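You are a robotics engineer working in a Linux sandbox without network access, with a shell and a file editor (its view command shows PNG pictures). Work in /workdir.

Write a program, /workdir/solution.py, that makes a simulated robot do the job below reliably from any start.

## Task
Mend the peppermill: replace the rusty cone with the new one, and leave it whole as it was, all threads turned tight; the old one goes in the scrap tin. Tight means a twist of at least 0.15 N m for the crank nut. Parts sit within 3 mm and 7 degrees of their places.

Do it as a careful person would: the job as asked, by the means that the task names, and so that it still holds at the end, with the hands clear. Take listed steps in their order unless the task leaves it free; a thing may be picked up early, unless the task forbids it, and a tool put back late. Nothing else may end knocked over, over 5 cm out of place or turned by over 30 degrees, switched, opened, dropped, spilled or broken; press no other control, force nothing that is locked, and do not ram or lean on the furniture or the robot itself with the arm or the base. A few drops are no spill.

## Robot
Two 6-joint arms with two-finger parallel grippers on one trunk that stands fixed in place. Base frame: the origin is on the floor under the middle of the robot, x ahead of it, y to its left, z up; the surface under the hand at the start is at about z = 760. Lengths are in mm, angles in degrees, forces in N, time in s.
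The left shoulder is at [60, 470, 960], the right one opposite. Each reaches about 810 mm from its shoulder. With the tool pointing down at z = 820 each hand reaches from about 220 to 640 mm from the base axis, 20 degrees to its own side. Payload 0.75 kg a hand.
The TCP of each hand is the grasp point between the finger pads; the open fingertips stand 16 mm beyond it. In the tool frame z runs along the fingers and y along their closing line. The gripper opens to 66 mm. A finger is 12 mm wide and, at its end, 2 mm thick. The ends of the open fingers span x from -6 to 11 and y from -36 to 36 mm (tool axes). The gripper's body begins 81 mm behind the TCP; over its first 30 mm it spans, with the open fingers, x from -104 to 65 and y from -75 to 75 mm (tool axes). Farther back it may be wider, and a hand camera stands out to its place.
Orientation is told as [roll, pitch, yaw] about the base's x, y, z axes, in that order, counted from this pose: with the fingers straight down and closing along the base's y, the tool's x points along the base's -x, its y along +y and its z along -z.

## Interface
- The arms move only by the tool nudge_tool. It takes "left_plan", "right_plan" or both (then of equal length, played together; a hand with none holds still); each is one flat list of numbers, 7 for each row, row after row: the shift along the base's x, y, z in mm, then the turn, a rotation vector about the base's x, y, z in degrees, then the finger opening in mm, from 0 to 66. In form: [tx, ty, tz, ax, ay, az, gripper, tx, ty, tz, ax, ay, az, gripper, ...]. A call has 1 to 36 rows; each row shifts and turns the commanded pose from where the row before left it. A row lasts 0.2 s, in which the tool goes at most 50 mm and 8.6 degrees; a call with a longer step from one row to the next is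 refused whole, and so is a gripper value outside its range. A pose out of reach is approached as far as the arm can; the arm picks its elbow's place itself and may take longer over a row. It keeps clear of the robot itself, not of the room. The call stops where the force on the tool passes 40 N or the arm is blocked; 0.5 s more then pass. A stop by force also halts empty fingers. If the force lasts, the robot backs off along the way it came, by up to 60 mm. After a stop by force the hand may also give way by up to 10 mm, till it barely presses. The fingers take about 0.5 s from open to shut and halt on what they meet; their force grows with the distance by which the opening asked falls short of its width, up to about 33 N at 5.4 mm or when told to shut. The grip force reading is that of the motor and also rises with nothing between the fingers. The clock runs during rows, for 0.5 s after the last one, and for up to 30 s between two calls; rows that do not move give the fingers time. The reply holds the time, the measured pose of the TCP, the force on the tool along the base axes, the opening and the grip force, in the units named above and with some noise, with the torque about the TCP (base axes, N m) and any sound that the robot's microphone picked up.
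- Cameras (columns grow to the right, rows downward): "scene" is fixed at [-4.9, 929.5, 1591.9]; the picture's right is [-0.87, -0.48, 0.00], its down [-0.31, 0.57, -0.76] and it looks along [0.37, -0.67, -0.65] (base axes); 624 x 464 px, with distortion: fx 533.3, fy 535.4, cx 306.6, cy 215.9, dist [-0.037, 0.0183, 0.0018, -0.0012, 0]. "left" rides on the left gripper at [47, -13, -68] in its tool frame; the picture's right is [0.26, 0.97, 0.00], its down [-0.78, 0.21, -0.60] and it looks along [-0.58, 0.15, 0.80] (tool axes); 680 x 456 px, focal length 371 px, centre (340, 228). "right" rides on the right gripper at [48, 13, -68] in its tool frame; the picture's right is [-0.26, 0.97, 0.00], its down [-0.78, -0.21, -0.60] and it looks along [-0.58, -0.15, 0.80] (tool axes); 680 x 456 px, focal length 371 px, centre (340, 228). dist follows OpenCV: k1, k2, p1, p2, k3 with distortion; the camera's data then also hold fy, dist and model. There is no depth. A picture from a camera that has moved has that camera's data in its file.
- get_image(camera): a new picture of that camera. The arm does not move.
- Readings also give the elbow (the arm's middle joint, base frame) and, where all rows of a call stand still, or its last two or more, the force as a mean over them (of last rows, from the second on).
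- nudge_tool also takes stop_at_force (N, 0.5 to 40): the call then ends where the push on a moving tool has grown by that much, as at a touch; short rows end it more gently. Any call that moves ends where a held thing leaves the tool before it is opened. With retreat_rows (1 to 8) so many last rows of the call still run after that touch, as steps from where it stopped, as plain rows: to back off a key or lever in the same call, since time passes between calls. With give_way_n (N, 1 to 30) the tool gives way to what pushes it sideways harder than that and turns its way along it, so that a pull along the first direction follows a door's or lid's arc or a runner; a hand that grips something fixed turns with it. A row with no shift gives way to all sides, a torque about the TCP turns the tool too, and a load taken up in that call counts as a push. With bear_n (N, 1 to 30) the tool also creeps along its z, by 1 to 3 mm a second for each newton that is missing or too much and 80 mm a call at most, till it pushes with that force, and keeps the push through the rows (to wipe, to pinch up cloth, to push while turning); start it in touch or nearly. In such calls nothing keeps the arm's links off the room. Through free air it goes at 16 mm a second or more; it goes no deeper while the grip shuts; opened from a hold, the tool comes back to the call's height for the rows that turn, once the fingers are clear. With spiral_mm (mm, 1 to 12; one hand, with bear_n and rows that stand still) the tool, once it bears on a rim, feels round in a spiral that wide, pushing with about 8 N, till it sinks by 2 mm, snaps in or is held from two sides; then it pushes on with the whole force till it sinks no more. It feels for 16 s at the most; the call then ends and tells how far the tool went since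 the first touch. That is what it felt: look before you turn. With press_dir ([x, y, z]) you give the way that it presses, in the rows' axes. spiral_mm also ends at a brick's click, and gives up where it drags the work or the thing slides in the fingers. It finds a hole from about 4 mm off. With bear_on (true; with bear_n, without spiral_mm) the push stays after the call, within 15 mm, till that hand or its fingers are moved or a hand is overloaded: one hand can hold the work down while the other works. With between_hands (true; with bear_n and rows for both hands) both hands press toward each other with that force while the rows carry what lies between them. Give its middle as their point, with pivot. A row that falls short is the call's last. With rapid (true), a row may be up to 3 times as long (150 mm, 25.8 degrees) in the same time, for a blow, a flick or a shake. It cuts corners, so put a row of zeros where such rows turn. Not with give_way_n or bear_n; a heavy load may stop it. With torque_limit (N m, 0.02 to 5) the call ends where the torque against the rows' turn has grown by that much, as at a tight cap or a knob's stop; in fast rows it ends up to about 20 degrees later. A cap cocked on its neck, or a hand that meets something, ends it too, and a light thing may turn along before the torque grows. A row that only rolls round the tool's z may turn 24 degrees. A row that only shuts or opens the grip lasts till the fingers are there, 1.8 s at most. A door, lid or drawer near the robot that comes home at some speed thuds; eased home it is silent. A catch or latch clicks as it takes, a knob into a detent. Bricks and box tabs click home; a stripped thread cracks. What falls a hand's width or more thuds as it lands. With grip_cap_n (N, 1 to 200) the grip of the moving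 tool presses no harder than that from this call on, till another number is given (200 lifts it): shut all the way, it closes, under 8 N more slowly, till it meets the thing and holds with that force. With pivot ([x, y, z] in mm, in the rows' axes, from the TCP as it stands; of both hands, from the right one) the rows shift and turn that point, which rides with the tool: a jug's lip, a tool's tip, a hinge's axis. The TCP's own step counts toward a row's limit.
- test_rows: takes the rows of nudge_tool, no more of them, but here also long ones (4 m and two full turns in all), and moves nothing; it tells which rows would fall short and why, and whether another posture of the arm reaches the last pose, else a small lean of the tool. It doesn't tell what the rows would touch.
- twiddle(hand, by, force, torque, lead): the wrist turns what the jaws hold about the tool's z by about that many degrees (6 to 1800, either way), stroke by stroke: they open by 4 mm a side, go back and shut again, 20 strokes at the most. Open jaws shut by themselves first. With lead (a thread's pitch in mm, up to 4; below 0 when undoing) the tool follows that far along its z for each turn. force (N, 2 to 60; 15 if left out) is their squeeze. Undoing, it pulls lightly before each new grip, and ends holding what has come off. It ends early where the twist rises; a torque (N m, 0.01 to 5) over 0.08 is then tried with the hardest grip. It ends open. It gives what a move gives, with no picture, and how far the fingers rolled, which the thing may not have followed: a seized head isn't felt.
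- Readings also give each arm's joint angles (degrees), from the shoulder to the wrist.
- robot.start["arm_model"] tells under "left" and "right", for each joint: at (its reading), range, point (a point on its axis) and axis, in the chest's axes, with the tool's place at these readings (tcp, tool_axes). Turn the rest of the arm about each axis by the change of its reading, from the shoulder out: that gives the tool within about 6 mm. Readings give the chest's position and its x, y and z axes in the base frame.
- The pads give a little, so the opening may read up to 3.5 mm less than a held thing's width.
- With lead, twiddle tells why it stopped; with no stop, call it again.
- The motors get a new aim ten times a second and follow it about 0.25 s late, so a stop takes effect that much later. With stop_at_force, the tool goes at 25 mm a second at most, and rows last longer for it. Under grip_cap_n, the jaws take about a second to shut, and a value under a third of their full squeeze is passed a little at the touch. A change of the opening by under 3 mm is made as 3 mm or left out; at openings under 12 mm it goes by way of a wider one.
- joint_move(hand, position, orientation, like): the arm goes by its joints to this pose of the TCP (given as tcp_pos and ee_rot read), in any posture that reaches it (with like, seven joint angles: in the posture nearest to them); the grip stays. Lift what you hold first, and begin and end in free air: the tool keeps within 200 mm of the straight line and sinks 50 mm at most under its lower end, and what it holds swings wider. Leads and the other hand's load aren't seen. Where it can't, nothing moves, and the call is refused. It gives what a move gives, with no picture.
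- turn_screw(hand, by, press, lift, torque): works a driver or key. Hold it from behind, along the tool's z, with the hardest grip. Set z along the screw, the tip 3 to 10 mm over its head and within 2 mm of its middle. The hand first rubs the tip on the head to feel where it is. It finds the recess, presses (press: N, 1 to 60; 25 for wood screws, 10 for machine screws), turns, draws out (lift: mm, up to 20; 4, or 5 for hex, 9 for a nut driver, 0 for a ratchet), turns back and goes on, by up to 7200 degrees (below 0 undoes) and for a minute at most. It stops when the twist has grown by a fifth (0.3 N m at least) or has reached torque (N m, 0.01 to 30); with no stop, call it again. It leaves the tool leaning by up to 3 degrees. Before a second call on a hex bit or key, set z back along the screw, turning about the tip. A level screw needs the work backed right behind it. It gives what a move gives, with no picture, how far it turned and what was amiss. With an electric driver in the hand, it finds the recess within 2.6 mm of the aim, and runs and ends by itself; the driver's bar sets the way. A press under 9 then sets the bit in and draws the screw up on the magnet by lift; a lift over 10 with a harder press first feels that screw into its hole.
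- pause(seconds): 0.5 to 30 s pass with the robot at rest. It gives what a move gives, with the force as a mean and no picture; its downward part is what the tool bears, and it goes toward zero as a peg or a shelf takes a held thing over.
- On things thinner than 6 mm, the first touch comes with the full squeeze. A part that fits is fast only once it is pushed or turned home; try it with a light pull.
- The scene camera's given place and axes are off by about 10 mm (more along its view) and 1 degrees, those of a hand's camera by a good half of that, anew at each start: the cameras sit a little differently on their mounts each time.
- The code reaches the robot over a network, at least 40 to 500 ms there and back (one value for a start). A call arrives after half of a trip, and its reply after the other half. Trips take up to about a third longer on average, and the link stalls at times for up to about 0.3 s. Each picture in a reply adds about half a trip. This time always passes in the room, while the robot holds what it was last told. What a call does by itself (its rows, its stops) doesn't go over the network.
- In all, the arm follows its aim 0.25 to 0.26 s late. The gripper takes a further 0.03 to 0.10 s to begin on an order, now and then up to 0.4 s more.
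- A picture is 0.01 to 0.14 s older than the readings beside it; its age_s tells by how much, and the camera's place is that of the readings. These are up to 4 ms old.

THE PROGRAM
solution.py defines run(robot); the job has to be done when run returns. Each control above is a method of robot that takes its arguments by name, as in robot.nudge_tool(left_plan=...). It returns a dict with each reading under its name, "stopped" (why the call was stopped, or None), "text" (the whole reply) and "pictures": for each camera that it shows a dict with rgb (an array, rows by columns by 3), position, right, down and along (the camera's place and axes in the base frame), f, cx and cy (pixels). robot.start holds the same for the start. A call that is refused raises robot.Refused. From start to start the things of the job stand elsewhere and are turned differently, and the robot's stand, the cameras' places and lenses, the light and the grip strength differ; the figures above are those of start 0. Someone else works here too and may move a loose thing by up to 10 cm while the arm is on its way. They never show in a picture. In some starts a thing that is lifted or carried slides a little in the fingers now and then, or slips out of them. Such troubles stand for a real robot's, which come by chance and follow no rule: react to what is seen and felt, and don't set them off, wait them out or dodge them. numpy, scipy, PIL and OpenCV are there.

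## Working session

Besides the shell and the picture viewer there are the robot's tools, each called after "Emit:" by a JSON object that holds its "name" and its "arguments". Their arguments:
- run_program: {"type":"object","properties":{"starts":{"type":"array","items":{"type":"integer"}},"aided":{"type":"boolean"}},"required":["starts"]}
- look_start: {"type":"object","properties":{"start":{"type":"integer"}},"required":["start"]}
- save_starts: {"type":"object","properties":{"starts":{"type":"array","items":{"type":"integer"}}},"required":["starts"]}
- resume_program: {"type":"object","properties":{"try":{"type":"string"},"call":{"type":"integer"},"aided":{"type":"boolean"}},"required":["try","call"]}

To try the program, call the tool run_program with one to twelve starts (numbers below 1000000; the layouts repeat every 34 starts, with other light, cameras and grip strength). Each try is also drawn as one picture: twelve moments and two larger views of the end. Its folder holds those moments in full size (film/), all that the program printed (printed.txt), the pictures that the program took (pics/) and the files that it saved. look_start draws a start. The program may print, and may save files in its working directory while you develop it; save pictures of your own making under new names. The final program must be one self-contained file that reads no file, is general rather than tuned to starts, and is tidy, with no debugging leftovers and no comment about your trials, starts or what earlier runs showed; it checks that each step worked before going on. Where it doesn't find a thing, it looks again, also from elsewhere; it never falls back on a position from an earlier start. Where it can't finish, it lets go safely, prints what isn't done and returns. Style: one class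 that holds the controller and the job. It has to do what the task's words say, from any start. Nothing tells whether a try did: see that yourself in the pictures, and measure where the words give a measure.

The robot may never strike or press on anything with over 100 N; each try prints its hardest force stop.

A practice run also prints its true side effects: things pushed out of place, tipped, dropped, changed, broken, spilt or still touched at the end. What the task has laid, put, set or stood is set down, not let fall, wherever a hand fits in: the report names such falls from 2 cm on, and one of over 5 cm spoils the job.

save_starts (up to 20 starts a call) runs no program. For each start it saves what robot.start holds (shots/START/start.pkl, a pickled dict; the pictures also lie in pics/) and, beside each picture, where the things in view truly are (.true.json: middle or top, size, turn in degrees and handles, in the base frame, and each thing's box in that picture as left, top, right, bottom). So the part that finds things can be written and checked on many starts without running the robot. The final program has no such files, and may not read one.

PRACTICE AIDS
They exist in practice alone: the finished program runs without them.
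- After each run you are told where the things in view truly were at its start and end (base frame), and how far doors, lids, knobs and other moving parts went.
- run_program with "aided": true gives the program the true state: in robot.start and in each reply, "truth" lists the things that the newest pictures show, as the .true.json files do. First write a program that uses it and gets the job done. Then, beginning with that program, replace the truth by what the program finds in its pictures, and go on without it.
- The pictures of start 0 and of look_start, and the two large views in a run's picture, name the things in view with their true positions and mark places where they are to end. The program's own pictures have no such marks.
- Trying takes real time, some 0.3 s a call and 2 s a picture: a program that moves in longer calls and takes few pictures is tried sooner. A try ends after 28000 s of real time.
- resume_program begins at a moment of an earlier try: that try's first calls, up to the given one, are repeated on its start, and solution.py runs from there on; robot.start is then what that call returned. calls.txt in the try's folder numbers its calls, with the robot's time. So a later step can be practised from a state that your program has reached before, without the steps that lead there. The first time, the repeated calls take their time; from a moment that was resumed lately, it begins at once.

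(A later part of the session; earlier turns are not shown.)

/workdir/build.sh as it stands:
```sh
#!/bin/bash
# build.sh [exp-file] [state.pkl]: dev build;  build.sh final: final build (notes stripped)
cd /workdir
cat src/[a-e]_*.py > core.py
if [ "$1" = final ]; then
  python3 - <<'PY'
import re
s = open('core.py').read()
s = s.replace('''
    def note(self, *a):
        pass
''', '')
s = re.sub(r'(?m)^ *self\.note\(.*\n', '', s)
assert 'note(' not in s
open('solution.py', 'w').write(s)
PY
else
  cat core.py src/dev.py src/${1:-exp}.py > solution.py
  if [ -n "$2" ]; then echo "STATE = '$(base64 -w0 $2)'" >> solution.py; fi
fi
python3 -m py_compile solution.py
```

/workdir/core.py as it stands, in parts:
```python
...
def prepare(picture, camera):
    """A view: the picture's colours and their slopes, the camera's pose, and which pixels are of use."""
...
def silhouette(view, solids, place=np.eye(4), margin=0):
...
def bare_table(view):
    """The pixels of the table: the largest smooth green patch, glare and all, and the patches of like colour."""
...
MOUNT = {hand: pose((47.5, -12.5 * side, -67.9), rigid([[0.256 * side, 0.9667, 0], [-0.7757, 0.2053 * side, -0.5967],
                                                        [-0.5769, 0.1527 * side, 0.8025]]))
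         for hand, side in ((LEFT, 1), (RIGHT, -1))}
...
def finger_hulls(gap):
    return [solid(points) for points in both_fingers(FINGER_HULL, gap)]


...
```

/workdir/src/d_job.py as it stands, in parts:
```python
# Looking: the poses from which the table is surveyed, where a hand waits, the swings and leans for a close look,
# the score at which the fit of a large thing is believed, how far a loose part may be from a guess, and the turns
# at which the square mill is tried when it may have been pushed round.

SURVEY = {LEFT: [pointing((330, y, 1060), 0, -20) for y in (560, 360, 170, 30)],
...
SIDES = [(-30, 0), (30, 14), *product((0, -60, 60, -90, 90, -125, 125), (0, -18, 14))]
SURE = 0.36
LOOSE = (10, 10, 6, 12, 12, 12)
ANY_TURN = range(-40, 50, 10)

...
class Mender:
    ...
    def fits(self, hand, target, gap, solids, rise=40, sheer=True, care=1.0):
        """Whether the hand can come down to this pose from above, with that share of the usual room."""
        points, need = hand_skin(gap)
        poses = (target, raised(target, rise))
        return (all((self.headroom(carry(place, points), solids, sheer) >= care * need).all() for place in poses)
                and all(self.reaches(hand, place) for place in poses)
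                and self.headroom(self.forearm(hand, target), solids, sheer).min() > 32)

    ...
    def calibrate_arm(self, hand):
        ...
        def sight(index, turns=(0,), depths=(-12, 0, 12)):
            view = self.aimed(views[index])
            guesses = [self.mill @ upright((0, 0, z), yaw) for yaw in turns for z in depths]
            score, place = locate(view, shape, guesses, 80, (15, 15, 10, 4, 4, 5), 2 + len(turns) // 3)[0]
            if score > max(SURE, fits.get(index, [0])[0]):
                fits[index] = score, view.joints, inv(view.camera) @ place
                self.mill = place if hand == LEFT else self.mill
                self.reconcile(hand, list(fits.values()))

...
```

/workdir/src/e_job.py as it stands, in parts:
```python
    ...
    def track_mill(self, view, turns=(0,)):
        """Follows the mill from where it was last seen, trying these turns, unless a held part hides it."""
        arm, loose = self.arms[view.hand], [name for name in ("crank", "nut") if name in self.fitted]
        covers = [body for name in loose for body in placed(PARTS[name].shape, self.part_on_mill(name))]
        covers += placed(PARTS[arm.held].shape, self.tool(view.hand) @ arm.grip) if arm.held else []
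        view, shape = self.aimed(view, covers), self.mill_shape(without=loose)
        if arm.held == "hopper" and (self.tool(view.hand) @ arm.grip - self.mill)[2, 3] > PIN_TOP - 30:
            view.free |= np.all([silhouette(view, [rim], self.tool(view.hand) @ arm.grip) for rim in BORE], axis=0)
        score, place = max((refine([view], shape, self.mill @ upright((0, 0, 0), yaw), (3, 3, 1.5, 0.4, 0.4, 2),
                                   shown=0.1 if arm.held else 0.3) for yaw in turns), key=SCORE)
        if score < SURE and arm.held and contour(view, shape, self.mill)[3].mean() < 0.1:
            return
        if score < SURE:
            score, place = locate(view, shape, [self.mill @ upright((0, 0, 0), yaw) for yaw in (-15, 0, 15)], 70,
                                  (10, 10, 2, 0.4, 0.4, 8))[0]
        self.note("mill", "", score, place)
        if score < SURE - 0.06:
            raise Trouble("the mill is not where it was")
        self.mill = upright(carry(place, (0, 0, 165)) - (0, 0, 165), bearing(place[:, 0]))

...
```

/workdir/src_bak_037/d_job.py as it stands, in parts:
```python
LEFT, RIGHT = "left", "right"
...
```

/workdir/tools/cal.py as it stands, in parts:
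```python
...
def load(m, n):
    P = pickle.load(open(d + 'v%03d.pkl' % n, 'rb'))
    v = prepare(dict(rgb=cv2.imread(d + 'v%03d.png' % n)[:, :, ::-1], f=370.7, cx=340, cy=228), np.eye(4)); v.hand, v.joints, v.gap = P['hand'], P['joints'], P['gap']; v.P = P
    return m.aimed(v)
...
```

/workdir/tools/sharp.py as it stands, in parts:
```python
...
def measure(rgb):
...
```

```bash
cd /workdir && python3 - <<'E'
def rep(s, old, new):
    assert s.count(old)==1, old
    return s.replace(old,new)
s=open('src/d_job.py').read()
s=rep(s,'''# the score at which the fit of a large thing is believed, how far a loose part may be from a guess, and the turns
# at which the square mill is tried when it may have been pushed round.
''','''# the scores at which the fit of a large thing is believed, by itself and where its place is already known, how far
# a loose part may be from a guess, and the turns at which the square mill is tried when it may have been pushed round.
''')
s=rep(s,'SURE = 0.36\n','SURE = 0.36\nLIKELY = 0.3\n')
s=rep(s,'if score > max(SURE, fits.get(index, [0])[0]):','if score > max(SURE if hand == LEFT else LIKELY, fits.get(index, [0])[0]):')
open('src/d_job.py','w').write(s)
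s=open('src/e_job.py').read()
s=rep(s,'if score < SURE - 0.06:','if score < LIKELY:')
open('src/e_job.py','w').write(s)
E
./build.sh final && python3 tools/lint.py && ./build.sh exp6
```

```text
blank runs [] lines 1855
```

Emit:
{"name": "run_program", "arguments": {"starts": [216,221]}}

```text
start 216: the program ran to its end; ended at 157 s after 50 calls; force stops 0; side effects: none; picture: runs/074_start216/film.png
truly, at the start (base frame, mm): peppermill middle [377.0, 153.0, 851.0], turned -105.0 degrees; new cone middle [513.0, 365.0, 785.0], turned 120.0 degrees; brass hopper middle [383.0, 151.0, 868.0], turned -105.0 degrees; hopper lid middle [383.0, 151.0, 906.0], turned -105.0 degrees; mill crank middle [375.0, 119.0, 938.0], turned -105.0 degrees; crank nut middle [383.0, 151.0, 940.0], turned -105.0 degrees; scrap top [427.0, -114.0, 764.0], turned -74.0 degrees; scrap tin middle [427.0, -114.0, 772.0], turned -74.0 degrees; spares board middle [461.0, 414.0, 771.0], turned -103.0 degrees; peppermill leaflet middle [721.0, 179.0, 893.0], turned -91.0 degrees
truly, at the end (base frame, mm): peppermill middle [377.0, 153.0, 851.0], turned -105.0 degrees; new cone middle [513.0, 365.0, 785.0], turned 120.0 degrees; brass hopper middle [383.0, 151.0, 868.0], turned -105.0 degrees; hopper lid middle [383.0, 151.0, 906.0], turned -105.0 degrees; mill crank middle [375.0, 119.0, 938.0], turned -105.0 degrees; crank nut middle [383.0, 151.0, 940.0], turned -105.0 degrees; scrap top [427.0, -114.0, 764.0], turned -74.0 degrees; spares board middle [461.0, 414.0, 771.0], turned -103.0 degrees; peppermill leaflet middle [721.0, 179.0, 893.0], turned -91.0 degrees; scrap tin middle [427.0, -114.0, 772.0], turned -74.0 degrees

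start 221: the program ran to its end; ended at 138 s after 50 calls; force stops 0; side effects: none; picture: runs/074_start221/film.png
truly, at the start (base frame, mm): peppermill middle [378.0, 87.0, 851.0], turned -104.0 degrees; new cone middle [357.0, 366.0, 789.0], turned -165.0 degrees; brass hopper middle [384.0, 85.0, 868.0], turned -104.0 degrees; hopper lid middle [384.0, 85.0, 906.0], turned -104.0 degrees; mill crank middle [376.0, 53.0, 938.0], turned -104.0 degrees; crank nut middle [384.0, 85.0, 940.0], turned -104.0 degrees; scrap top [424.0, -175.0, 764.0], turned -79.0 degrees; spares board middle [399.0, 379.0, 771.0], turned -79.0 degrees; scrap tin middle [424.0, -175.0, 772.0], turned -79.0 degrees; peppermill leaflet middle [657.0, 128.0, 893.0], turned -94.0 degrees
truly, at the end (base frame, mm): peppermill middle [378.0, 87.0, 851.0], turned -104.0 degrees; new cone middle [357.0, 366.0, 789.0], turned -165.0 degrees; brass hopper middle [384.0, 85.0, 868.0], turned -104.0 degrees; hopper lid middle [384.0, 85.0, 906.0], turned -104.0 degrees; mill crank middle [376.0, 53.0, 938.0], turned -104.0 degrees; crank nut middle [384.0, 85.0, 940.0], turned -104.0 degrees; scrap top [424.0, -175.0, 764.0], turned -79.0 degrees; spares board middle [399.0, 379.0, 771.0], turned -79.0 degrees; scrap tin middle [424.0, -175.0, 772.0], turned -79.0 degrees; peppermill leaflet middle [657.0, 128.0, 893.0], turned -94.0 degrees
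```

Emit:
{"name": "save_starts", "arguments": {"starts": [300,301,302,303,304,305,306,307,308,309,310,311,312,313,314,315,316,317,318,319]}}

```text
shots/300: start.pkl, pics/000_scene.true.json, pics/000_right.true.json, pics/000_left.true.json
shots/301: start.pkl, pics/000_scene.true.json, pics/000_right.true.json, pics/000_left.true.json
shots/302: start.pkl, pics/000_scene.true.json, pics/000_right.true.json, pics/000_left.true.json
shots/303: start.pkl, pics/000_scene.true.json, pics/000_right.true.json, pics/000_left.true.json
shots/304: start.pkl, pics/000_scene.true.json, pics/000_right.true.json, pics/000_left.true.json
shots/305: start.pkl, pics/000_scene.true.json, pics/000_right.true.json, pics/000_left.true.json
shots/306: start.pkl, pics/000_scene.true.json, pics/000_right.true.json, pics/000_left.true.json
shots/307: start.pkl, pics/000_scene.true.json, pics/000_right.true.json, pics/000_left.true.json
shots/308: start.pkl, pics/000_scene.true.json, pics/000_right.true.json, pics/000_left.true.json
shots/309: start.pkl, pics/000_scene.true.json, pics/000_right.true.json, pics/000_left.true.json
shots/310: start.pkl, pics/000_scene.true.json, pics/000_right.true.json, pics/000_left.true.json
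shots/311: start.pkl, pics/000_scene.true.json, pics/000_right.true.json, pics/000_left.true.json
shots/312: start.pkl, pics/000_scene.true.json, pics/000_right.true.json, pics/000_left.true.json
shots/313: start.pkl, pics/000_scene.true.json, pics/000_right.true.json, pics/000_left.true.json
shots/314: start.pkl, pics/000_scene.true.json, pics/000_right.true.json, pics/000_left.true.json
shots/315: start.pkl, pics/000_scene.true.json, pics/000_right.true.json, pics/000_left.true.json
shots/316: start.pkl, pics/000_scene.true.json, pics/000_right.true.json, pics/000_left.true.json
shots/317: start.pkl, pics/000_scene.true.json, pics/000_right.true.json, pics/000_left.true.json
shots/318: start.pkl, pics/000_scene.true.json, pics/000_right.true.json, pics/000_left.true.json
shots/319: start.pkl, pics/000_scene.true.json, pics/000_right.true.json, pics/000_left.true.json
```

```bash
cd /workdir && ./build.sh final && cp solution.py final_075.py && cp -r src src_bak_075
```

```text
(no output)
```

Emit:
{"name": "save_starts", "arguments": {"starts": [320,321,322,323,324,325,326,327,328,329,330,331,332,333,334,335,336,337,338,339]}}

```text
shots/320: start.pkl, pics/000_scene.true.json, pics/000_right.true.json, pics/000_left.true.json
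shots/321: start.pkl, pics/000_scene.true.json, pics/000_right.true.json, pics/000_left.true.json
shots/322: start.pkl, pics/000_scene.true.json, pics/000_right.true.json, pics/000_left.true.json
shots/323: start.pkl, pics/000_scene.true.json, pics/000_right.true.json, pics/000_left.true.json
shots/324: start.pkl, pics/000_scene.true.json, pics/000_right.true.json, pics/000_left.true.json
shots/325: start.pkl, pics/000_scene.true.json, pics/000_right.true.json, pics/000_left.true.json
shots/326: start.pkl, pics/000_scene.true.json, pics/000_right.true.json, pics/000_left.true.json
shots/327: start.pkl, pics/000_scene.true.json, pics/000_right.true.json, pics/000_left.true.json
shots/328: start.pkl, pics/000_scene.true.json, pics/000_right.true.json, pics/000_left.true.json
shots/329: start.pkl, pics/000_scene.true.json, pics/000_right.true.json, pics/000_left.true.json
shots/330: start.pkl, pics/000_scene.true.json, pics/000_right.true.json, pics/000_left.true.json
shots/331: start.pkl, pics/000_scene.true.json, pics/000_right.true.json, pics/000_left.true.json
shots/332: start.pkl, pics/000_scene.true.json, pics/000_right.true.json, pics/000_left.true.json
shots/333: start.pkl, pics/000_scene.true.json, pics/000_right.true.json, pics/000_left.true.json
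shots/334: start.pkl, pics/000_scene.true.json, pics/000_right.true.json, pics/000_left.true.json
shots/335: start.pkl, pics/000_scene.true.json, pics/000_right.true.json, pics/000_left.true.json
shots/336: start.pkl, pics/000_scene.true.json, pics/000_right.true.json, pics/000_left.true.json
shots/337: start.pkl, pics/000_scene.true.json, pics/000_right.true.json, pics/000_left.true.json
shots/338: start.pkl, pics/000_scene.true.json, pics/000_right.true.json, pics/000_left.true.json
shots/339: start.pkl, pics/000_scene.true.json, pics/000_right.true.json, pics/000_left.true.json
```

Emit:
{"name": "save_starts", "arguments": {"starts": [340,341,342,343,344,345,346,347,348,349,350,351,352,353,354,355,356,357,358,359]}}

```text
shots/340: start.pkl, pics/000_scene.true.json, pics/000_right.true.json, pics/000_left.true.json
shots/341: start.pkl, pics/000_scene.true.json, pics/000_right.true.json, pics/000_left.true.json
shots/342: start.pkl, pics/000_scene.true.json, pics/000_right.true.json, pics/000_left.true.json
shots/343: start.pkl, pics/000_scene.true.json, pics/000_right.true.json, pics/000_left.true.json
shots/344: start.pkl, pics/000_scene.true.json, pics/000_right.true.json, pics/000_left.true.json
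shots/345: start.pkl, pics/000_scene.true.json, pics/000_right.true.json, pics/000_left.true.json
shots/346: start.pkl, pics/000_scene.true.json, pics/000_right.true.json, pics/000_left.true.json
shots/347: start.pkl, pics/000_scene.true.json, pics/000_right.true.json, pics/000_left.true.json
shots/348: start.pkl, pics/000_scene.true.json, pics/000_right.true.json, pics/000_left.true.json
shots/349: start.pkl, pics/000_scene.true.json, pics/000_right.true.json, pics/000_left.true.json
shots/350: start.pkl, pics/000_scene.true.json, pics/000_right.true.json, pics/000_left.true.json
shots/351: start.pkl, pics/000_scene.true.json, pics/000_right.true.json, pics/000_left.true.json
shots/352: start.pkl, pics/000_scene.true.json, pics/000_right.true.json, pics/000_left.true.json
shots/353: start.pkl, pics/000_scene.true.json, pics/000_right.true.json, pics/000_left.true.json
shots/354: start.pkl, pics/000_scene.true.json, pics/000_right.true.json, pics/000_left.true.json
shots/355: start.pkl, pics/000_scene.true.json, pics/000_right.true.json, pics/000_left.true.json
shots/356: start.pkl, pics/000_scene.true.json, pics/000_right.true.json, pics/000_left.true.json
shots/357: start.pkl, pics/000_scene.true.json, pics/000_right.true.json, pics/000_left.true.json
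shots/358: start.pkl, pics/000_scene.true.json, pics/000_right.true.json, pics/000_left.true.json
shots/359: start.pkl, pics/000_scene.true.json, pics/000_right.true.json, pics/000_left.true.json
```

Emit:
{"name": "save_starts", "arguments": {"starts": [360,361,362,363,364,365,366,367,368,369,370,371,372,373,374,375,376,377,378,379]}}

```text
shots/360: start.pkl, pics/000_scene.true.json, pics/000_right.true.json, pics/000_left.true.json
shots/361: start.pkl, pics/000_scene.true.json, pics/000_right.true.json, pics/000_left.true.json
shots/362: start.pkl, pics/000_scene.true.json, pics/000_right.true.json, pics/000_left.true.json
shots/363: start.pkl, pics/000_scene.true.json, pics/000_right.true.json, pics/000_left.true.json
shots/364: start.pkl, pics/000_scene.true.json, pics/000_right.true.json, pics/000_left.true.json
shots/365: start.pkl, pics/000_scene.true.json, pics/000_right.true.json, pics/000_left.true.json
shots/366: start.pkl, pics/000_scene.true.json, pics/000_right.true.json, pics/000_left.true.json
shots/367: start.pkl, pics/000_scene.true.json, pics/000_right.true.json, pics/000_left.true.json
shots/368: start.pkl, pics/000_scene.true.json, pics/000_right.true.json, pics/000_left.true.json
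shots/369: start.pkl, pics/000_scene.true.json, pics/000_right.true.json, pics/000_left.true.json
shots/370: start.pkl, pics/000_scene.true.json, pics/000_right.true.json, pics/000_left.true.json
shots/371: start.pkl, pics/000_scene.true.json, pics/000_right.true.json, pics/000_left.true.json
shots/372: start.pkl, pics/000_scene.true.json, pics/000_right.true.json, pics/000_left.true.json
shots/373: start.pkl, pics/000_scene.true.json, pics/000_right.true.json, pics/000_left.true.json
shots/374: start.pkl, pics/000_scene.true.json, pics/000_right.true.json, pics/000_left.true.json
shots/375: start.pkl, pics/000_scene.true.json, pics/000_right.true.json, pics/000_left.true.json
shots/376: start.pkl, pics/000_scene.true.json, pics/000_right.true.json, pics/000_left.true.json
shots/377: start.pkl, pics/000_scene.true.json, pics/000_right.true.json, pics/000_left.true.json
shots/378: start.pkl, pics/000_scene.true.json, pics/000_right.true.json, pics/000_left.true.json
shots/379: start.pkl, pics/000_scene.true.json, pics/000_right.true.json, pics/000_left.true.json
```

Emit:
{"name": "save_starts", "arguments": {"starts": [380,381,382,383,384,385,386,387,388,389,390,391,392,393,394,395,396,397,398,399]}}

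```text
shots/380: start.pkl, pics/000_scene.true.json, pics/000_right.true.json, pics/000_left.true.json
shots/381: start.pkl, pics/000_scene.true.json, pics/000_right.true.json, pics/000_left.true.json
shots/382: start.pkl, pics/000_scene.true.json, pics/000_right.true.json, pics/000_left.true.json
shots/383: start.pkl, pics/000_scene.true.json, pics/000_right.true.json, pics/000_left.true.json
shots/384: start.pkl, pics/000_scene.true.json, pics/000_right.true.json, pics/000_left.true.json
shots/385: start.pkl, pics/000_scene.true.json, pics/000_right.true.json, pics/000_left.true.json
shots/386: start.pkl, pics/000_scene.true.json, pics/000_right.true.json, pics/000_left.true.json
shots/387: start.pkl, pics/000_scene.true.json, pics/000_right.true.json, pics/000_left.true.json
shots/388: start.pkl, pics/000_scene.true.json, pics/000_right.true.json, pics/000_left.true.json
shots/389: start.pkl, pics/000_scene.true.json, pics/000_right.true.json, pics/000_left.true.json
shots/390: start.pkl, pics/000_scene.true.json, pics/000_right.true.json, pics/000_left.true.json
shots/391: start.pkl, pics/000_scene.true.json, pics/000_right.true.json, pics/000_left.true.json
shots/392: start.pkl, pics/000_scene.true.json, pics/000_right.true.json, pics/000_left.true.json
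shots/393: start.pkl, pics/000_scene.true.json, pics/000_right.true.json, pics/000_left.true.json
shots/394: start.pkl, pics/000_scene.true.json, pics/000_right.true.json, pics/000_left.true.json
shots/395: start.pkl, pics/000_scene.true.json, pics/000_right.true.json, pics/000_left.true.json
shots/396: start.pkl, pics/000_scene.true.json, pics/000_right.true.json, pics/000_left.true.json
shots/397: start.pkl, pics/000_scene.true.json, pics/000_right.true.json, pics/000_left.true.json
shots/398: start.pkl, pics/000_scene.true.json, pics/000_right.true.json, pics/000_left.true.json
shots/399: start.pkl, pics/000_scene.true.json, pics/000_right.true.json, pics/000_left.true.json
```

```bash
cd /workdir && cat > tools/screen.py <<'E'
import sys, pickle, glob; sys.path.insert(0, '.')
from core import *
exec(open('tools/sharp.py').read().split('R = {}')[0].split('linewidth=200)')[1])
np.set_printoptions(suppress=True, precision=2, linewidth=200)
R = {}
for s, d in [(s, 'shots/%d/' % s) for s in range(300, 400)] + [(216, 'runs/072_start216/'), (221, 'runs/072_start221/')]:
    R[s] = {}
    for h in ('left', 'right'):
        rgb = pickle.load(open(d + 'start.pkl', 'rb'))['pictures'][h]['rgb'] if s >= 300 else cv2.imread(d + 'pics/000_%s.png' % h)[:, :, ::-1]
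        rgb = np.asarray(rgb); v = prepare(dict(rgb=rgb, f=370.7, cx=340, cy=228), MOUNT[h]); v.gains = 1
        v.free = (~silhouette(v, finger_hulls(66), margin=15)).astype(np.uint8)
        c = np.median(rgb[bare_table(v)], 0)
        R[s][h] = np.array([c[0] / c[1], c[2] / c[1], c[1], *np.array(measure(rgb))[[0, 2]]])
for h in ('left', 'right'):
    print(h, '216', R[216][h], '221', R[221][h])
    for k, n in enumerate(('R/G', 'B/G', 'bright', 'sharp', 'grain')):
        o = sorted((s for s in R if s >= 300), key=lambda s: R[s][h][k])
        print('  ', n, *['%d:%.2f' % (s, R[s][h][k]) for s in o[:3]], '... %.2f ...' % R[o[50]][h][k], *['%d:%.2f' % (s, R[s][h][k]) for s in o[-3:]])
E
python3 tools/screen.py
```

```text
left 216 [ 0.99  0.75 87.    1.98  0.28] 221 [  0.9    0.9  146.     2.24   0.55]
   R/G 301:0.74 395:0.75 382:0.75 ... 0.84 ... 385:0.92 375:0.93 381:0.96
   B/G 314:0.80 396:0.80 331:0.81 ... 0.85 ... 303:0.92 362:0.93 377:0.93
   bright 369:85.00 313:89.00 301:92.00 ... 127.00 ... 375:166.00 327:168.00 326:178.00
   sharp 373:1.81 339:1.82 352:1.83 ... 2.12 ... 336:2.35 334:2.41 347:2.42
   grain 377:0.21 365:0.21 369:0.22 ... 0.38 ... 335:0.64 386:0.65 366:0.67
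right 216 [  0.81   0.8  124.     2.05   0.44] 221 [  0.8    0.81 132.     1.85   0.21]
   R/G 389:0.74 319:0.75 399:0.75 ... 0.80 ... 387:0.87 361:0.89 340:0.92
   B/G 343:0.76 361:0.76 307:0.77 ... 0.82 ... 334:0.88 330:0.90 394:0.91
   bright 307:101.00 346:101.00 391:106.00 ... 127.00 ... 387:159.00 394:159.00 393:192.00
   sharp 361:1.86 364:1.87 313:1.88 ... 2.12 ... 321:2.40 394:2.40 357:2.41
   grain 393:0.18 340:0.19 334:0.19 ... 0.34 ... 333:0.61 329:0.61 343:0.63
```

```bash
cd /workdir && cmp solution.py final_075.py && echo same && python3 tools/lint.py; wc -l solution.py
```

```text
same
blank runs [] lines 1855
1855 solution.py
```

Emit:
{"name": "run_program", "arguments": {"starts": [381,375,301,377,369,326,373,339,366,340,361,393]}}

```text
start 381: the program ran to its end; ended at 1232 s after 714 calls; force stops 0; side effects: none; picture: runs/080_start381/film.png
truly, at the start (base frame, mm): peppermill middle [393.0, 120.0, 851.0], turned -63.0 degrees; new cone middle [361.0, 359.0, 789.0], turned 61.0 degrees; brass hopper middle [398.0, 122.0, 868.0], turned -63.0 degrees; hopper lid middle [398.0, 122.0, 906.0], turned -63.0 degrees; mill crank middle [413.0, 92.0, 938.0], turned -63.0 degrees; crank nut middle [398.0, 122.0, 940.0], turned -63.0 degrees; scrap top [427.0, -130.0, 764.0], turned -70.0 degrees; scrap tin middle [427.0, -130.0, 772.0], turned -70.0 degrees; spares board middle [390.0, 378.0, 771.0], turned -68.0 degrees; peppermill leaflet middle [669.0, 170.0, 893.0], turned -89.0 degrees
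truly, at the end (base frame, mm): peppermill middle [387.0, 131.0, 851.0], turned -68.0 degrees; brass hopper middle [393.0, 134.0, 868.0], turned 68.0 degrees; hopper lid middle [393.0, 134.0, 906.0], turned -83.0 degrees; mill crank middle [403.0, 101.0, 938.0], turned -73.0 degrees; crank nut middle [393.0, 133.0, 940.0], turned 28.0 degrees; rusty cone middle [429.0, -128.0, 783.0], turned 3.0 degrees; scrap top [427.0, -130.0, 764.0], turned -70.0 degrees; spares board middle [390.0, 378.0, 771.0], turned -68.0 degrees; scrap tin middle [427.0, -130.0, 772.0], turned -70.0 degrees
Setback: the old cone is not where it was.
The peppermill is mended; its nut bore a twist of 0.32 N m.

start 375: the program ran to its end; ended at 1184 s after 682 calls; force stops 0; side effects: none; picture: runs/080_start375/film.png
truly, at the start (base frame, mm): peppermill middle [404.0, 128.0, 851.0], turned -84.0 degrees; new cone middle [467.0, 307.0, 789.0], turned 153.0 degrees; brass hopper middle [410.0, 128.0, 868.0], turned -84.0 degrees; hopper lid middle [410.0, 128.0, 906.0], turned -84.0 degrees; mill crank middle [413.0, 95.0, 938.0], turned -84.0 degrees; crank nut middle [410.0, 128.0, 940.0], turned -84.0 degrees; scrap top [465.0, -164.0, 764.0], turned -102.0 degrees; spares board middle [445.0, 308.0, 771.0], turned -115.0 degrees; scrap tin middle [465.0, -164.0, 772.0], turned -102.0 degrees; peppermill leaflet middle [708.0, 115.0, 893.0], turned -88.0 degrees
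truly, at the end (base frame, mm): peppermill middle [402.0, 134.0, 851.0], turned -84.0 degrees; brass hopper middle [408.0, 134.0, 868.0], turned 37.0 degrees; hopper lid middle [408.0, 135.0, 906.0], turned -85.0 degrees; mill crank middle [409.0, 101.0, 938.0], turned -88.0 degrees; crank nut middle [408.0, 134.0, 940.0], turned 30.0 degrees; rusty cone middle [472.0, -159.0, 783.0], turned -123.0 degrees; scrap top [465.0, -164.0, 764.0], turned -102.0 degrees; spares board middle [443.0, 309.0, 771.0], turned -115.0 degrees; scrap tin middle [465.0, -164.0, 772.0], turned -102.0 degrees
truly, parts that move: nutcracker lever turns from 0 (shut) to 100 (open) degrees: 100 at the start, 100 to 100 on the way, 100 at the end
The peppermill is mended; its nut bore a twist of 0.34 N m.

start 301: the program ran to its end; ended at 1164 s after 667 calls; force stops 0; side effects: none; picture: runs/080_start301/film.png
truly, at the start (base frame, mm): peppermill middle [429.0, 79.0, 851.0], turned -89.0 degrees; new cone middle [371.0, 341.0, 789.0], turned 5.0 degrees; brass hopper middle [435.0, 79.0, 868.0], turned -89.0 degrees; hopper lid middle [435.0, 79.0, 906.0], turned -89.0 degrees; mill crank middle [436.0, 46.0, 938.0], turned -89.0 degrees; crank nut middle [435.0, 79.0, 940.0], turned -89.0 degrees; scrap top [390.0, -160.0, 764.0], turned -81.0 degrees; scrap tin middle [390.0, -160.0, 772.0], turned -81.0 degrees; spares board middle [417.0, 379.0, 771.0], turned -93.0 degrees
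truly, at the end (base frame, mm): peppermill middle [429.0, 84.0, 851.0], turned -90.0 degrees; brass hopper middle [435.0, 84.0, 868.0], turned -105.0 degrees; hopper lid middle [435.0, 84.0, 906.0], turned -92.0 degrees; mill crank middle [433.0, 51.0, 938.0], turned -93.0 degrees; crank nut middle [435.0, 84.0, 940.0], turned -16.0 degrees; rusty cone middle [395.0, -156.0, 783.0], turned -134.0 degrees; scrap top [390.0, -160.0, 764.0], turned -81.0 degrees; spares board middle [417.0, 379.0, 771.0], turned -93.0 degrees; scrap tin middle [390.0, -160.0, 772.0], turned -81.0 degrees
The peppermill is mended; its nut bore a twist of 0.32 N m.

start 377: the program ran to its end; ended at 1116 s after 653 calls; force stops 0; side effects: none; picture: runs/080_start377/film.png
truly, at the start (base frame, mm): peppermill middle [359.0, 61.0, 851.0], turned -65.0 degrees; new cone middle [350.0, 351.0, 789.0], turned -43.0 degrees; brass hopper middle [365.0, 64.0, 868.0], turned -65.0 degrees; hopper lid middle [365.0, 64.0, 906.0], turned -65.0 degrees; mill crank middle [379.0, 33.0, 938.0], turned -65.0 degrees; crank nut middle [365.0, 64.0, 940.0], turned -65.0 degrees; scrap top [416.0, -183.0, 764.0], turned -79.0 degrees; scrap tin middle [416.0, -183.0, 772.0], turned -79.0 degrees; spares board middle [400.0, 316.0, 771.0], turned -84.0 degrees; peppermill leaflet middle [656.0, 98.0, 893.0], turned -94.0 degrees
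truly, at the end (base frame, mm): peppermill middle [357.0, 66.0, 851.0], turned -64.0 degrees; brass hopper middle [363.0, 68.0, 868.0], turned 71.0 degrees; hopper lid middle [363.0, 69.0, 906.0], turned -80.0 degrees; mill crank middle [375.0, 38.0, 938.0], turned -68.0 degrees; crank nut middle [363.0, 69.0, 940.0], turned 34.0 degrees; rusty cone middle [419.0, -181.0, 783.0], turned -117.0 degrees; scrap top [416.0, -183.0, 764.0], turned -79.0 degrees; spares board middle [400.0, 316.0, 771.0], turned -84.0 degrees; scrap tin middle [416.0, -183.0, 772.0], turned -79.0 degrees
The peppermill is mended; its nut bore a twist of 0.32 N m.

start 369: the program ran to its end; ended at 1225 s after 710 calls; force stops 0; side effects: none; picture: runs/080_start369/film.png
truly, at the start (base frame, mm): peppermill middle [429.0, 79.0, 851.0], turned -89.0 degrees; new cone middle [371.0, 341.0, 789.0], turned 5.0 degrees; brass hopper middle [435.0, 79.0, 868.0], turned -89.0 degrees; hopper lid middle [435.0, 79.0, 906.0], turned -89.0 degrees; mill crank middle [436.0, 46.0, 938.0], turned -89.0 degrees; crank nut middle [435.0, 79.0, 940.0], turned -89.0 degrees; scrap top [390.0, -160.0, 764.0], turned -81.0 degrees; scrap tin middle [390.0, -160.0, 772.0], turned -81.0 degrees; spares board middle [417.0, 379.0, 771.0], turned -93.0 degrees; peppermill leaflet middle [654.0, 136.0, 893.0], turned -96.0 degrees
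truly, at the end (base frame, mm): peppermill middle [428.0, 87.0, 851.0], turned -90.0 degrees; brass hopper middle [434.0, 87.0, 868.0], turned -105.0 degrees; hopper lid middle [434.0, 87.0, 906.0], turned -78.0 degrees; mill crank middle [434.0, 53.0, 938.0], turned -89.0 degrees; crank nut middle [434.0, 87.0, 940.0], turned 96.0 degrees; rusty cone middle [395.0, -157.0, 783.0], turned -130.0 degrees; scrap top [390.0, -160.0, 764.0], turned -81.0 degrees; spares board middle [418.0, 379.0, 771.0], turned -93.0 degrees; scrap tin middle [390.0, -160.0, 772.0], turned -81.0 degrees
Setback: the lid is not where it was.
Setback: stopped in row 3 (left hand): the held thing left the tool; the commanded pose is now the measured one.
The peppermill is mended; its nut bore a twist of 0.34 N m.

start 326: the program ran to its end; ended at 1509 s after 743 calls; force stops 0; side effects: none; picture: runs/080_start326/film.png
truly, at the start (base frame, mm): peppermill middle [457.0, 103.0, 851.0], turned -96.0 degrees; new cone middle [505.0, 305.0, 789.0], turned 21.0 degrees; brass hopper middle [463.0, 102.0, 868.0], turned -96.0 degrees; hopper lid middle [463.0, 102.0, 906.0], turned -96.0 degrees; mill crank middle [459.0, 69.0, 938.0], turned -96.0 degrees; crank nut middle [463.0, 102.0, 940.0], turned -96.0 degrees; scrap top [483.0, -207.0, 764.0], turned -94.0 degrees; spares board middle [456.0, 304.0, 771.0], turned -92.0 degrees; scrap tin middle [483.0, -207.0, 772.0], turned -94.0 degrees; peppermill leaflet middle [711.0, 96.0, 893.0], turned -93.0 degrees
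truly, at the end (base frame, mm): peppermill middle [454.0, 108.0, 851.0], turned -98.0 degrees; brass hopper middle [460.0, 107.0, 868.0], turned -99.0 degrees; hopper lid middle [460.0, 107.0, 906.0], turned -98.0 degrees; mill crank middle [453.0, 74.0, 938.0], turned -102.0 degrees; crank nut middle [460.0, 107.0, 940.0], turned -15.0 degrees; rusty cone middle [488.0, -205.0, 783.0], turned -129.0 degrees; spares board middle [456.0, 304.0, 771.0], turned -92.0 degrees; scrap tin middle [483.0, -207.0, 772.0], turned -94.0 degrees
truly, parts that move: nutcracker lever turns from 0 (shut) to 100 (open) degrees: 100 at the start, 100 to 100 on the way, 100 at the end
Setback: the crank is not where it was.
The peppermill is mended; its nut bore a twist of 0.35 N m.

start 373: the program ran to its end; ended at 1184 s after 680 calls; force stops 0; side effects: none; picture: runs/080_start373/film.png
truly, at the start (base frame, mm): peppermill middle [431.0, 163.0, 851.0], turned -102.0 degrees; new cone middle [352.0, 401.0, 789.0], turned -108.0 degrees; brass hopper middle [436.0, 161.0, 868.0], turned -102.0 degrees; hopper lid middle [436.0, 161.0, 906.0], turned -102.0 degrees; mill crank middle [429.0, 129.0, 938.0], turned -102.0 degrees; crank nut middle [436.0, 161.0, 940.0], turned -102.0 degrees; scrap top [377.0, -157.0, 764.0], turned -94.0 degrees; spares board middle [395.0, 357.0, 771.0], turned -96.0 degrees; scrap tin middle [377.0, -157.0, 772.0], turned -94.0 degrees; peppermill leaflet middle [660.0, 139.0, 893.0], turned -88.0 degrees
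truly, at the end (base frame, mm): peppermill middle [428.0, 167.0, 851.0], turned -103.0 degrees; brass hopper middle [435.0, 166.0, 868.0], turned -55.0 degrees; hopper lid middle [434.0, 166.0, 906.0], turned -21.0 degrees; mill crank middle [424.0, 134.0, 938.0], turned -108.0 degrees; crank nut middle [434.0, 166.0, 940.0], turned -50.0 degrees; rusty cone middle [384.0, -156.0, 783.0], turned -157.0 degrees; scrap top [378.0, -157.0, 764.0], turned -94.0 degrees; spares board middle [395.0, 357.0, 771.0], turned -96.0 degrees; scrap tin middle [378.0, -157.0, 772.0], turned -94.0 degrees
truly, parts that move: nutcracker lever turns from 0 (shut) to 100 (open) degrees: 100 at the start, 100 to 100 on the way, 100 at the end
Setback: the lid is not where it was.
The peppermill is mended; its nut bore a twist of 0.34 N m.

start 339: the program ran to its end; ended at 1164 s after 670 calls; force stops 0; side effects: none; picture: runs/080_start339/film.png
truly, at the start (base frame, mm): peppermill middle [431.0, 163.0, 851.0], turned -102.0 degrees; new cone middle [352.0, 401.0, 789.0], turned -108.0 degrees; brass hopper middle [436.0, 161.0, 868.0], turned -102.0 degrees; hopper lid middle [436.0, 161.0, 906.0], turned -102.0 degrees; mill crank middle [429.0, 129.0, 938.0], turned -102.0 degrees; crank nut middle [436.0, 161.0, 940.0], turned -102.0 degrees; scrap top [378.0, -157.0, 764.0], turned -94.0 degrees; scrap tin middle [378.0, -157.0, 772.0], turned -94.0 degrees; spares board middle [395.0, 357.0, 771.0], turned -96.0 degrees; peppermill leaflet middle [660.0, 139.0, 893.0], turned -88.0 degrees
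truly, at the end (base frame, mm): peppermill middle [432.0, 170.0, 851.0], turned -106.0 degrees; brass hopper middle [438.0, 168.0, 868.0], turned -67.0 degrees; hopper lid middle [438.0, 168.0, 906.0], turned 30.0 degrees; mill crank middle [426.0, 137.0, 938.0], turned -110.0 degrees; crank nut middle [438.0, 168.0, 940.0], turned 22.0 degrees; rusty cone middle [380.0, -157.0, 783.0], turned -156.0 degrees; scrap top [378.0, -157.0, 764.0], turned -94.0 degrees; spares board middle [395.0, 357.0, 771.0], turned -96.0 degrees; scrap tin middle [378.0, -157.0, 772.0], turned -94.0 degrees
truly, parts that move: nutcracker lever turns from 0 (shut) to 100 (open) degrees: 100 at the start, 100 to 100 on the way, 100 at the end
The peppermill is mended; its nut bore a twist of 0.34 N m.

start 366: the program ran to its end; ended at 1406 s after 735 calls; force stops 0; side effects: none; picture: runs/080_start366/film.png
truly, at the start (base frame, mm): peppermill middle [421.0, 119.0, 851.0], turned -82.0 degrees; new cone middle [364.0, 385.0, 789.0], turned 139.0 degrees; brass hopper middle [427.0, 119.0, 868.0], turned -82.0 degrees; hopper lid middle [427.0, 119.0, 906.0], turned -82.0 degrees; mill crank middle [432.0, 86.0, 938.0], turned -82.0 degrees; crank nut middle [427.0, 119.0, 940.0], turned -82.0 degrees; scrap top [421.0, -131.0, 764.0], turned -67.0 degrees; scrap tin middle [421.0, -131.0, 772.0], turned -67.0 degrees; spares board middle [387.0, 411.0, 771.0], turned -66.0 degrees; peppermill leaflet middle [660.0, 141.0, 893.0], turned -90.0 degrees
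truly, at the end (base frame, mm): peppermill middle [417.0, 125.0, 851.0], turned -83.0 degrees; brass hopper middle [424.0, 126.0, 868.0], turned -82.0 degrees; hopper lid middle [423.0, 125.0, 906.0], turned -115.0 degrees; mill crank middle [426.0, 92.0, 938.0], turned -84.0 degrees; crank nut middle [423.0, 126.0, 940.0], turned 31.0 degrees; rusty cone middle [423.0, -128.0, 783.0], turned -124.0 degrees; scrap top [421.0, -131.0, 764.0], turned -67.0 degrees; spares board middle [387.0, 411.0, 771.0], turned -66.0 degrees; scrap tin middle [421.0, -131.0, 772.0], turned -67.0 degrees
The peppermill is mended; its nut bore a twist of 0.32 N m.

start 340: the program ran to its end; ended at 1201 s after 685 calls; force stops 0; side effects: none; picture: runs/080_start340/film.png
truly, at the start (base frame, mm): peppermill middle [426.0, 93.0, 851.0], turned -118.0 degrees; new cone middle [419.0, 365.0, 789.0], turned -161.0 degrees; brass hopper middle [431.0, 90.0, 868.0], turned -118.0 degrees; hopper lid middle [431.0, 90.0, 906.0], turned -118.0 degrees; mill crank middle [415.0, 60.0, 938.0], turned -118.0 degrees; crank nut middle [431.0, 90.0, 940.0], turned -118.0 degrees; scrap top [457.0, -158.0, 764.0], turned -125.0 degrees; scrap tin middle [457.0, -158.0, 772.0], turned -125.0 degrees; spares board middle [400.0, 325.0, 771.0], turned -98.0 degrees
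truly, at the end (base frame, mm): peppermill middle [423.0, 100.0, 851.0], turned -124.0 degrees; brass hopper middle [427.0, 96.0, 868.0], turned -49.0 degrees; hopper lid middle [428.0, 96.0, 906.0], turned -125.0 degrees; mill crank middle [407.0, 70.0, 938.0], turned -128.0 degrees; crank nut middle [428.0, 96.0, 940.0], turned -66.0 degrees; rusty cone middle [461.0, -158.0, 783.0], turned -162.0 degrees; scrap top [457.0, -158.0, 764.0], turned -125.0 degrees; spares board middle [400.0, 325.0, 771.0], turned -98.0 degrees; scrap tin middle [457.0, -158.0, 772.0], turned -125.0 degrees
The peppermill is mended; its nut bore a twist of 0.34 N m.

start 361: the program ran to its end; ended at 1296 s after 649 calls; force stops 0; side effects: none; picture: runs/080_start361/film.png
truly, at the start (base frame, mm): peppermill middle [374.0, 103.0, 851.0], turned -100.0 degrees; new cone middle [426.0, 274.0, 789.0], turned -4.0 degrees; brass hopper middle [380.0, 102.0, 868.0], turned -100.0 degrees; hopper lid middle [380.0, 102.0, 906.0], turned -100.0 degrees; mill crank middle [374.0, 69.0, 938.0], turned -100.0 degrees; crank nut middle [380.0, 102.0, 940.0], turned -100.0 degrees; scrap top [417.0, -150.0, 764.0], turned -78.0 degrees; scrap tin middle [417.0, -150.0, 772.0], turned -78.0 degrees; spares board middle [444.0, 322.0, 771.0], turned -72.0 degrees
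truly, at the end (base frame, mm): peppermill middle [374.0, 107.0, 851.0], turned -102.0 degrees; brass hopper middle [380.0, 105.0, 868.0], turned -118.0 degrees; hopper lid middle [381.0, 106.0, 906.0], turned -98.0 degrees; mill crank middle [372.0, 73.0, 938.0], turned -105.0 degrees; crank nut middle [380.0, 105.0, 940.0], turned -6.0 degrees; rusty cone middle [419.0, -153.0, 783.0], turned -134.0 degrees; scrap top [417.0, -150.0, 764.0], turned -78.0 degrees; spares board middle [444.0, 322.0, 771.0], turned -72.0 degrees; scrap tin middle [417.0, -150.0, 772.0], turned -78.0 degrees
The peppermill is mended; its nut bore a twist of 0.36 N m.

start 393: the program ran to its end; ended at 1280 s after 728 calls; force stops 0; side effects: none; picture: runs/080_start393/film.png
truly, at the start (base frame, mm): peppermill middle [399.0, 107.0, 851.0], turned -86.0 degrees; new cone middle [447.0, 270.0, 784.0], turned -116.0 degrees; brass hopper middle [405.0, 108.0, 868.0], turned -86.0 degrees; hopper lid middle [405.0, 108.0, 906.0], turned -86.0 degrees; mill crank middle [407.0, 74.0, 938.0], turned -86.0 degrees; crank nut middle [405.0, 108.0, 940.0], turned -86.0 degrees; scrap top [415.0, -207.0, 764.0], turned -93.0 degrees; spares board middle [453.0, 333.0, 771.0], turned -94.0 degrees; scrap tin middle [415.0, -207.0, 772.0], turned -93.0 degrees
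truly, at the end (base frame, mm): peppermill middle [400.0, 111.0, 851.0], turned -86.0 degrees; brass hopper middle [407.0, 111.0, 868.0], turned -101.0 degrees; hopper lid middle [407.0, 111.0, 906.0], turned -179.0 degrees; mill crank middle [406.0, 78.0, 938.0], turned -90.0 degrees; crank nut middle [406.0, 111.0, 940.0], turned -27.0 degrees; rusty cone middle [417.0, -204.0, 783.0], turned -123.0 degrees; scrap top [415.0, -207.0, 764.0], turned -93.0 degrees; spares board middle [453.0, 334.0, 771.0], turned -94.0 degrees; scrap tin middle [415.0, -207.0, 772.0], turned -93.0 degrees
truly, parts that move: nutcracker lever turns from 0 (shut) to 100 (open) degrees: 100 at the start, 100 to 100 on the way, 100 at the end
The peppermill is mended; its nut bore a twist of 0.32 N m.
```

```bash
cd /workdir && cat tools/verify.py && python3 tools/verify.py 080 381,398,122 375,410,128 301,435,79 377,365,64 369,435,79 326,463,102 373,436,161 339,436,161 366,427,119 340,431,90 361,380,102 393,405,108
```

```text
import sys, glob, json, cv2, numpy as np
run = sys.argv[1]
mills = {int(a): (float(b), float(c)) for a, b, c in (x.split(',') for x in sys.argv[2:])}
cones, ends = [], []
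for s, (x, y) in mills.items():
    fs = sorted(glob.glob(f'runs/{run}_start{s}/pics/*.png'), key=lambda f: int(f.split('/')[-1].split('_')[0]))
    def crop(f, z, half):
        j = json.load(open(f[:-4] + '.json')); p = np.array([x, y + 4, z]) - j['position']
        u, v, w = (p @ np.array(j[k]) for k in ('right', 'down', 'along'))
        c = (340 + 371 * u / w, 228 + 371 * v / w); im = cv2.getRectSubPix(cv2.imread(f), (2 * half, 2 * half), c)
        im = cv2.resize((255 * (im / 255) ** 0.75).astype(np.uint8), (210, 210), interpolation=cv2.INTER_CUBIC); cv2.putText(im, str(s), (3, 16), 0, .55, (255, 255, 255), 2)
        return im, np.hypot(*p[:2])
    last = max(i for i, f in enumerate(fs) if 'right' in f)
    for i in range(last + 1, len(fs)):
        if crop(fs[i], 880, 90)[1] < 75: break
    while crop(fs[i + 1], 880, 90)[1] < 75: i += 1
    cones.append(crop(fs[i + 1], 875, 95)[0]); ends.append(crop(fs[-1], 925, 200)[0])
n = (len(cones) + 1) // 2
for g in (cones, ends): g += [0 * g[0]] * (2 * n - len(g))
cv2.imwrite('v/verify.png', np.vstack([np.hstack(g[k:k + n]) for g in (cones, ends) for k in (0, n)]))
```

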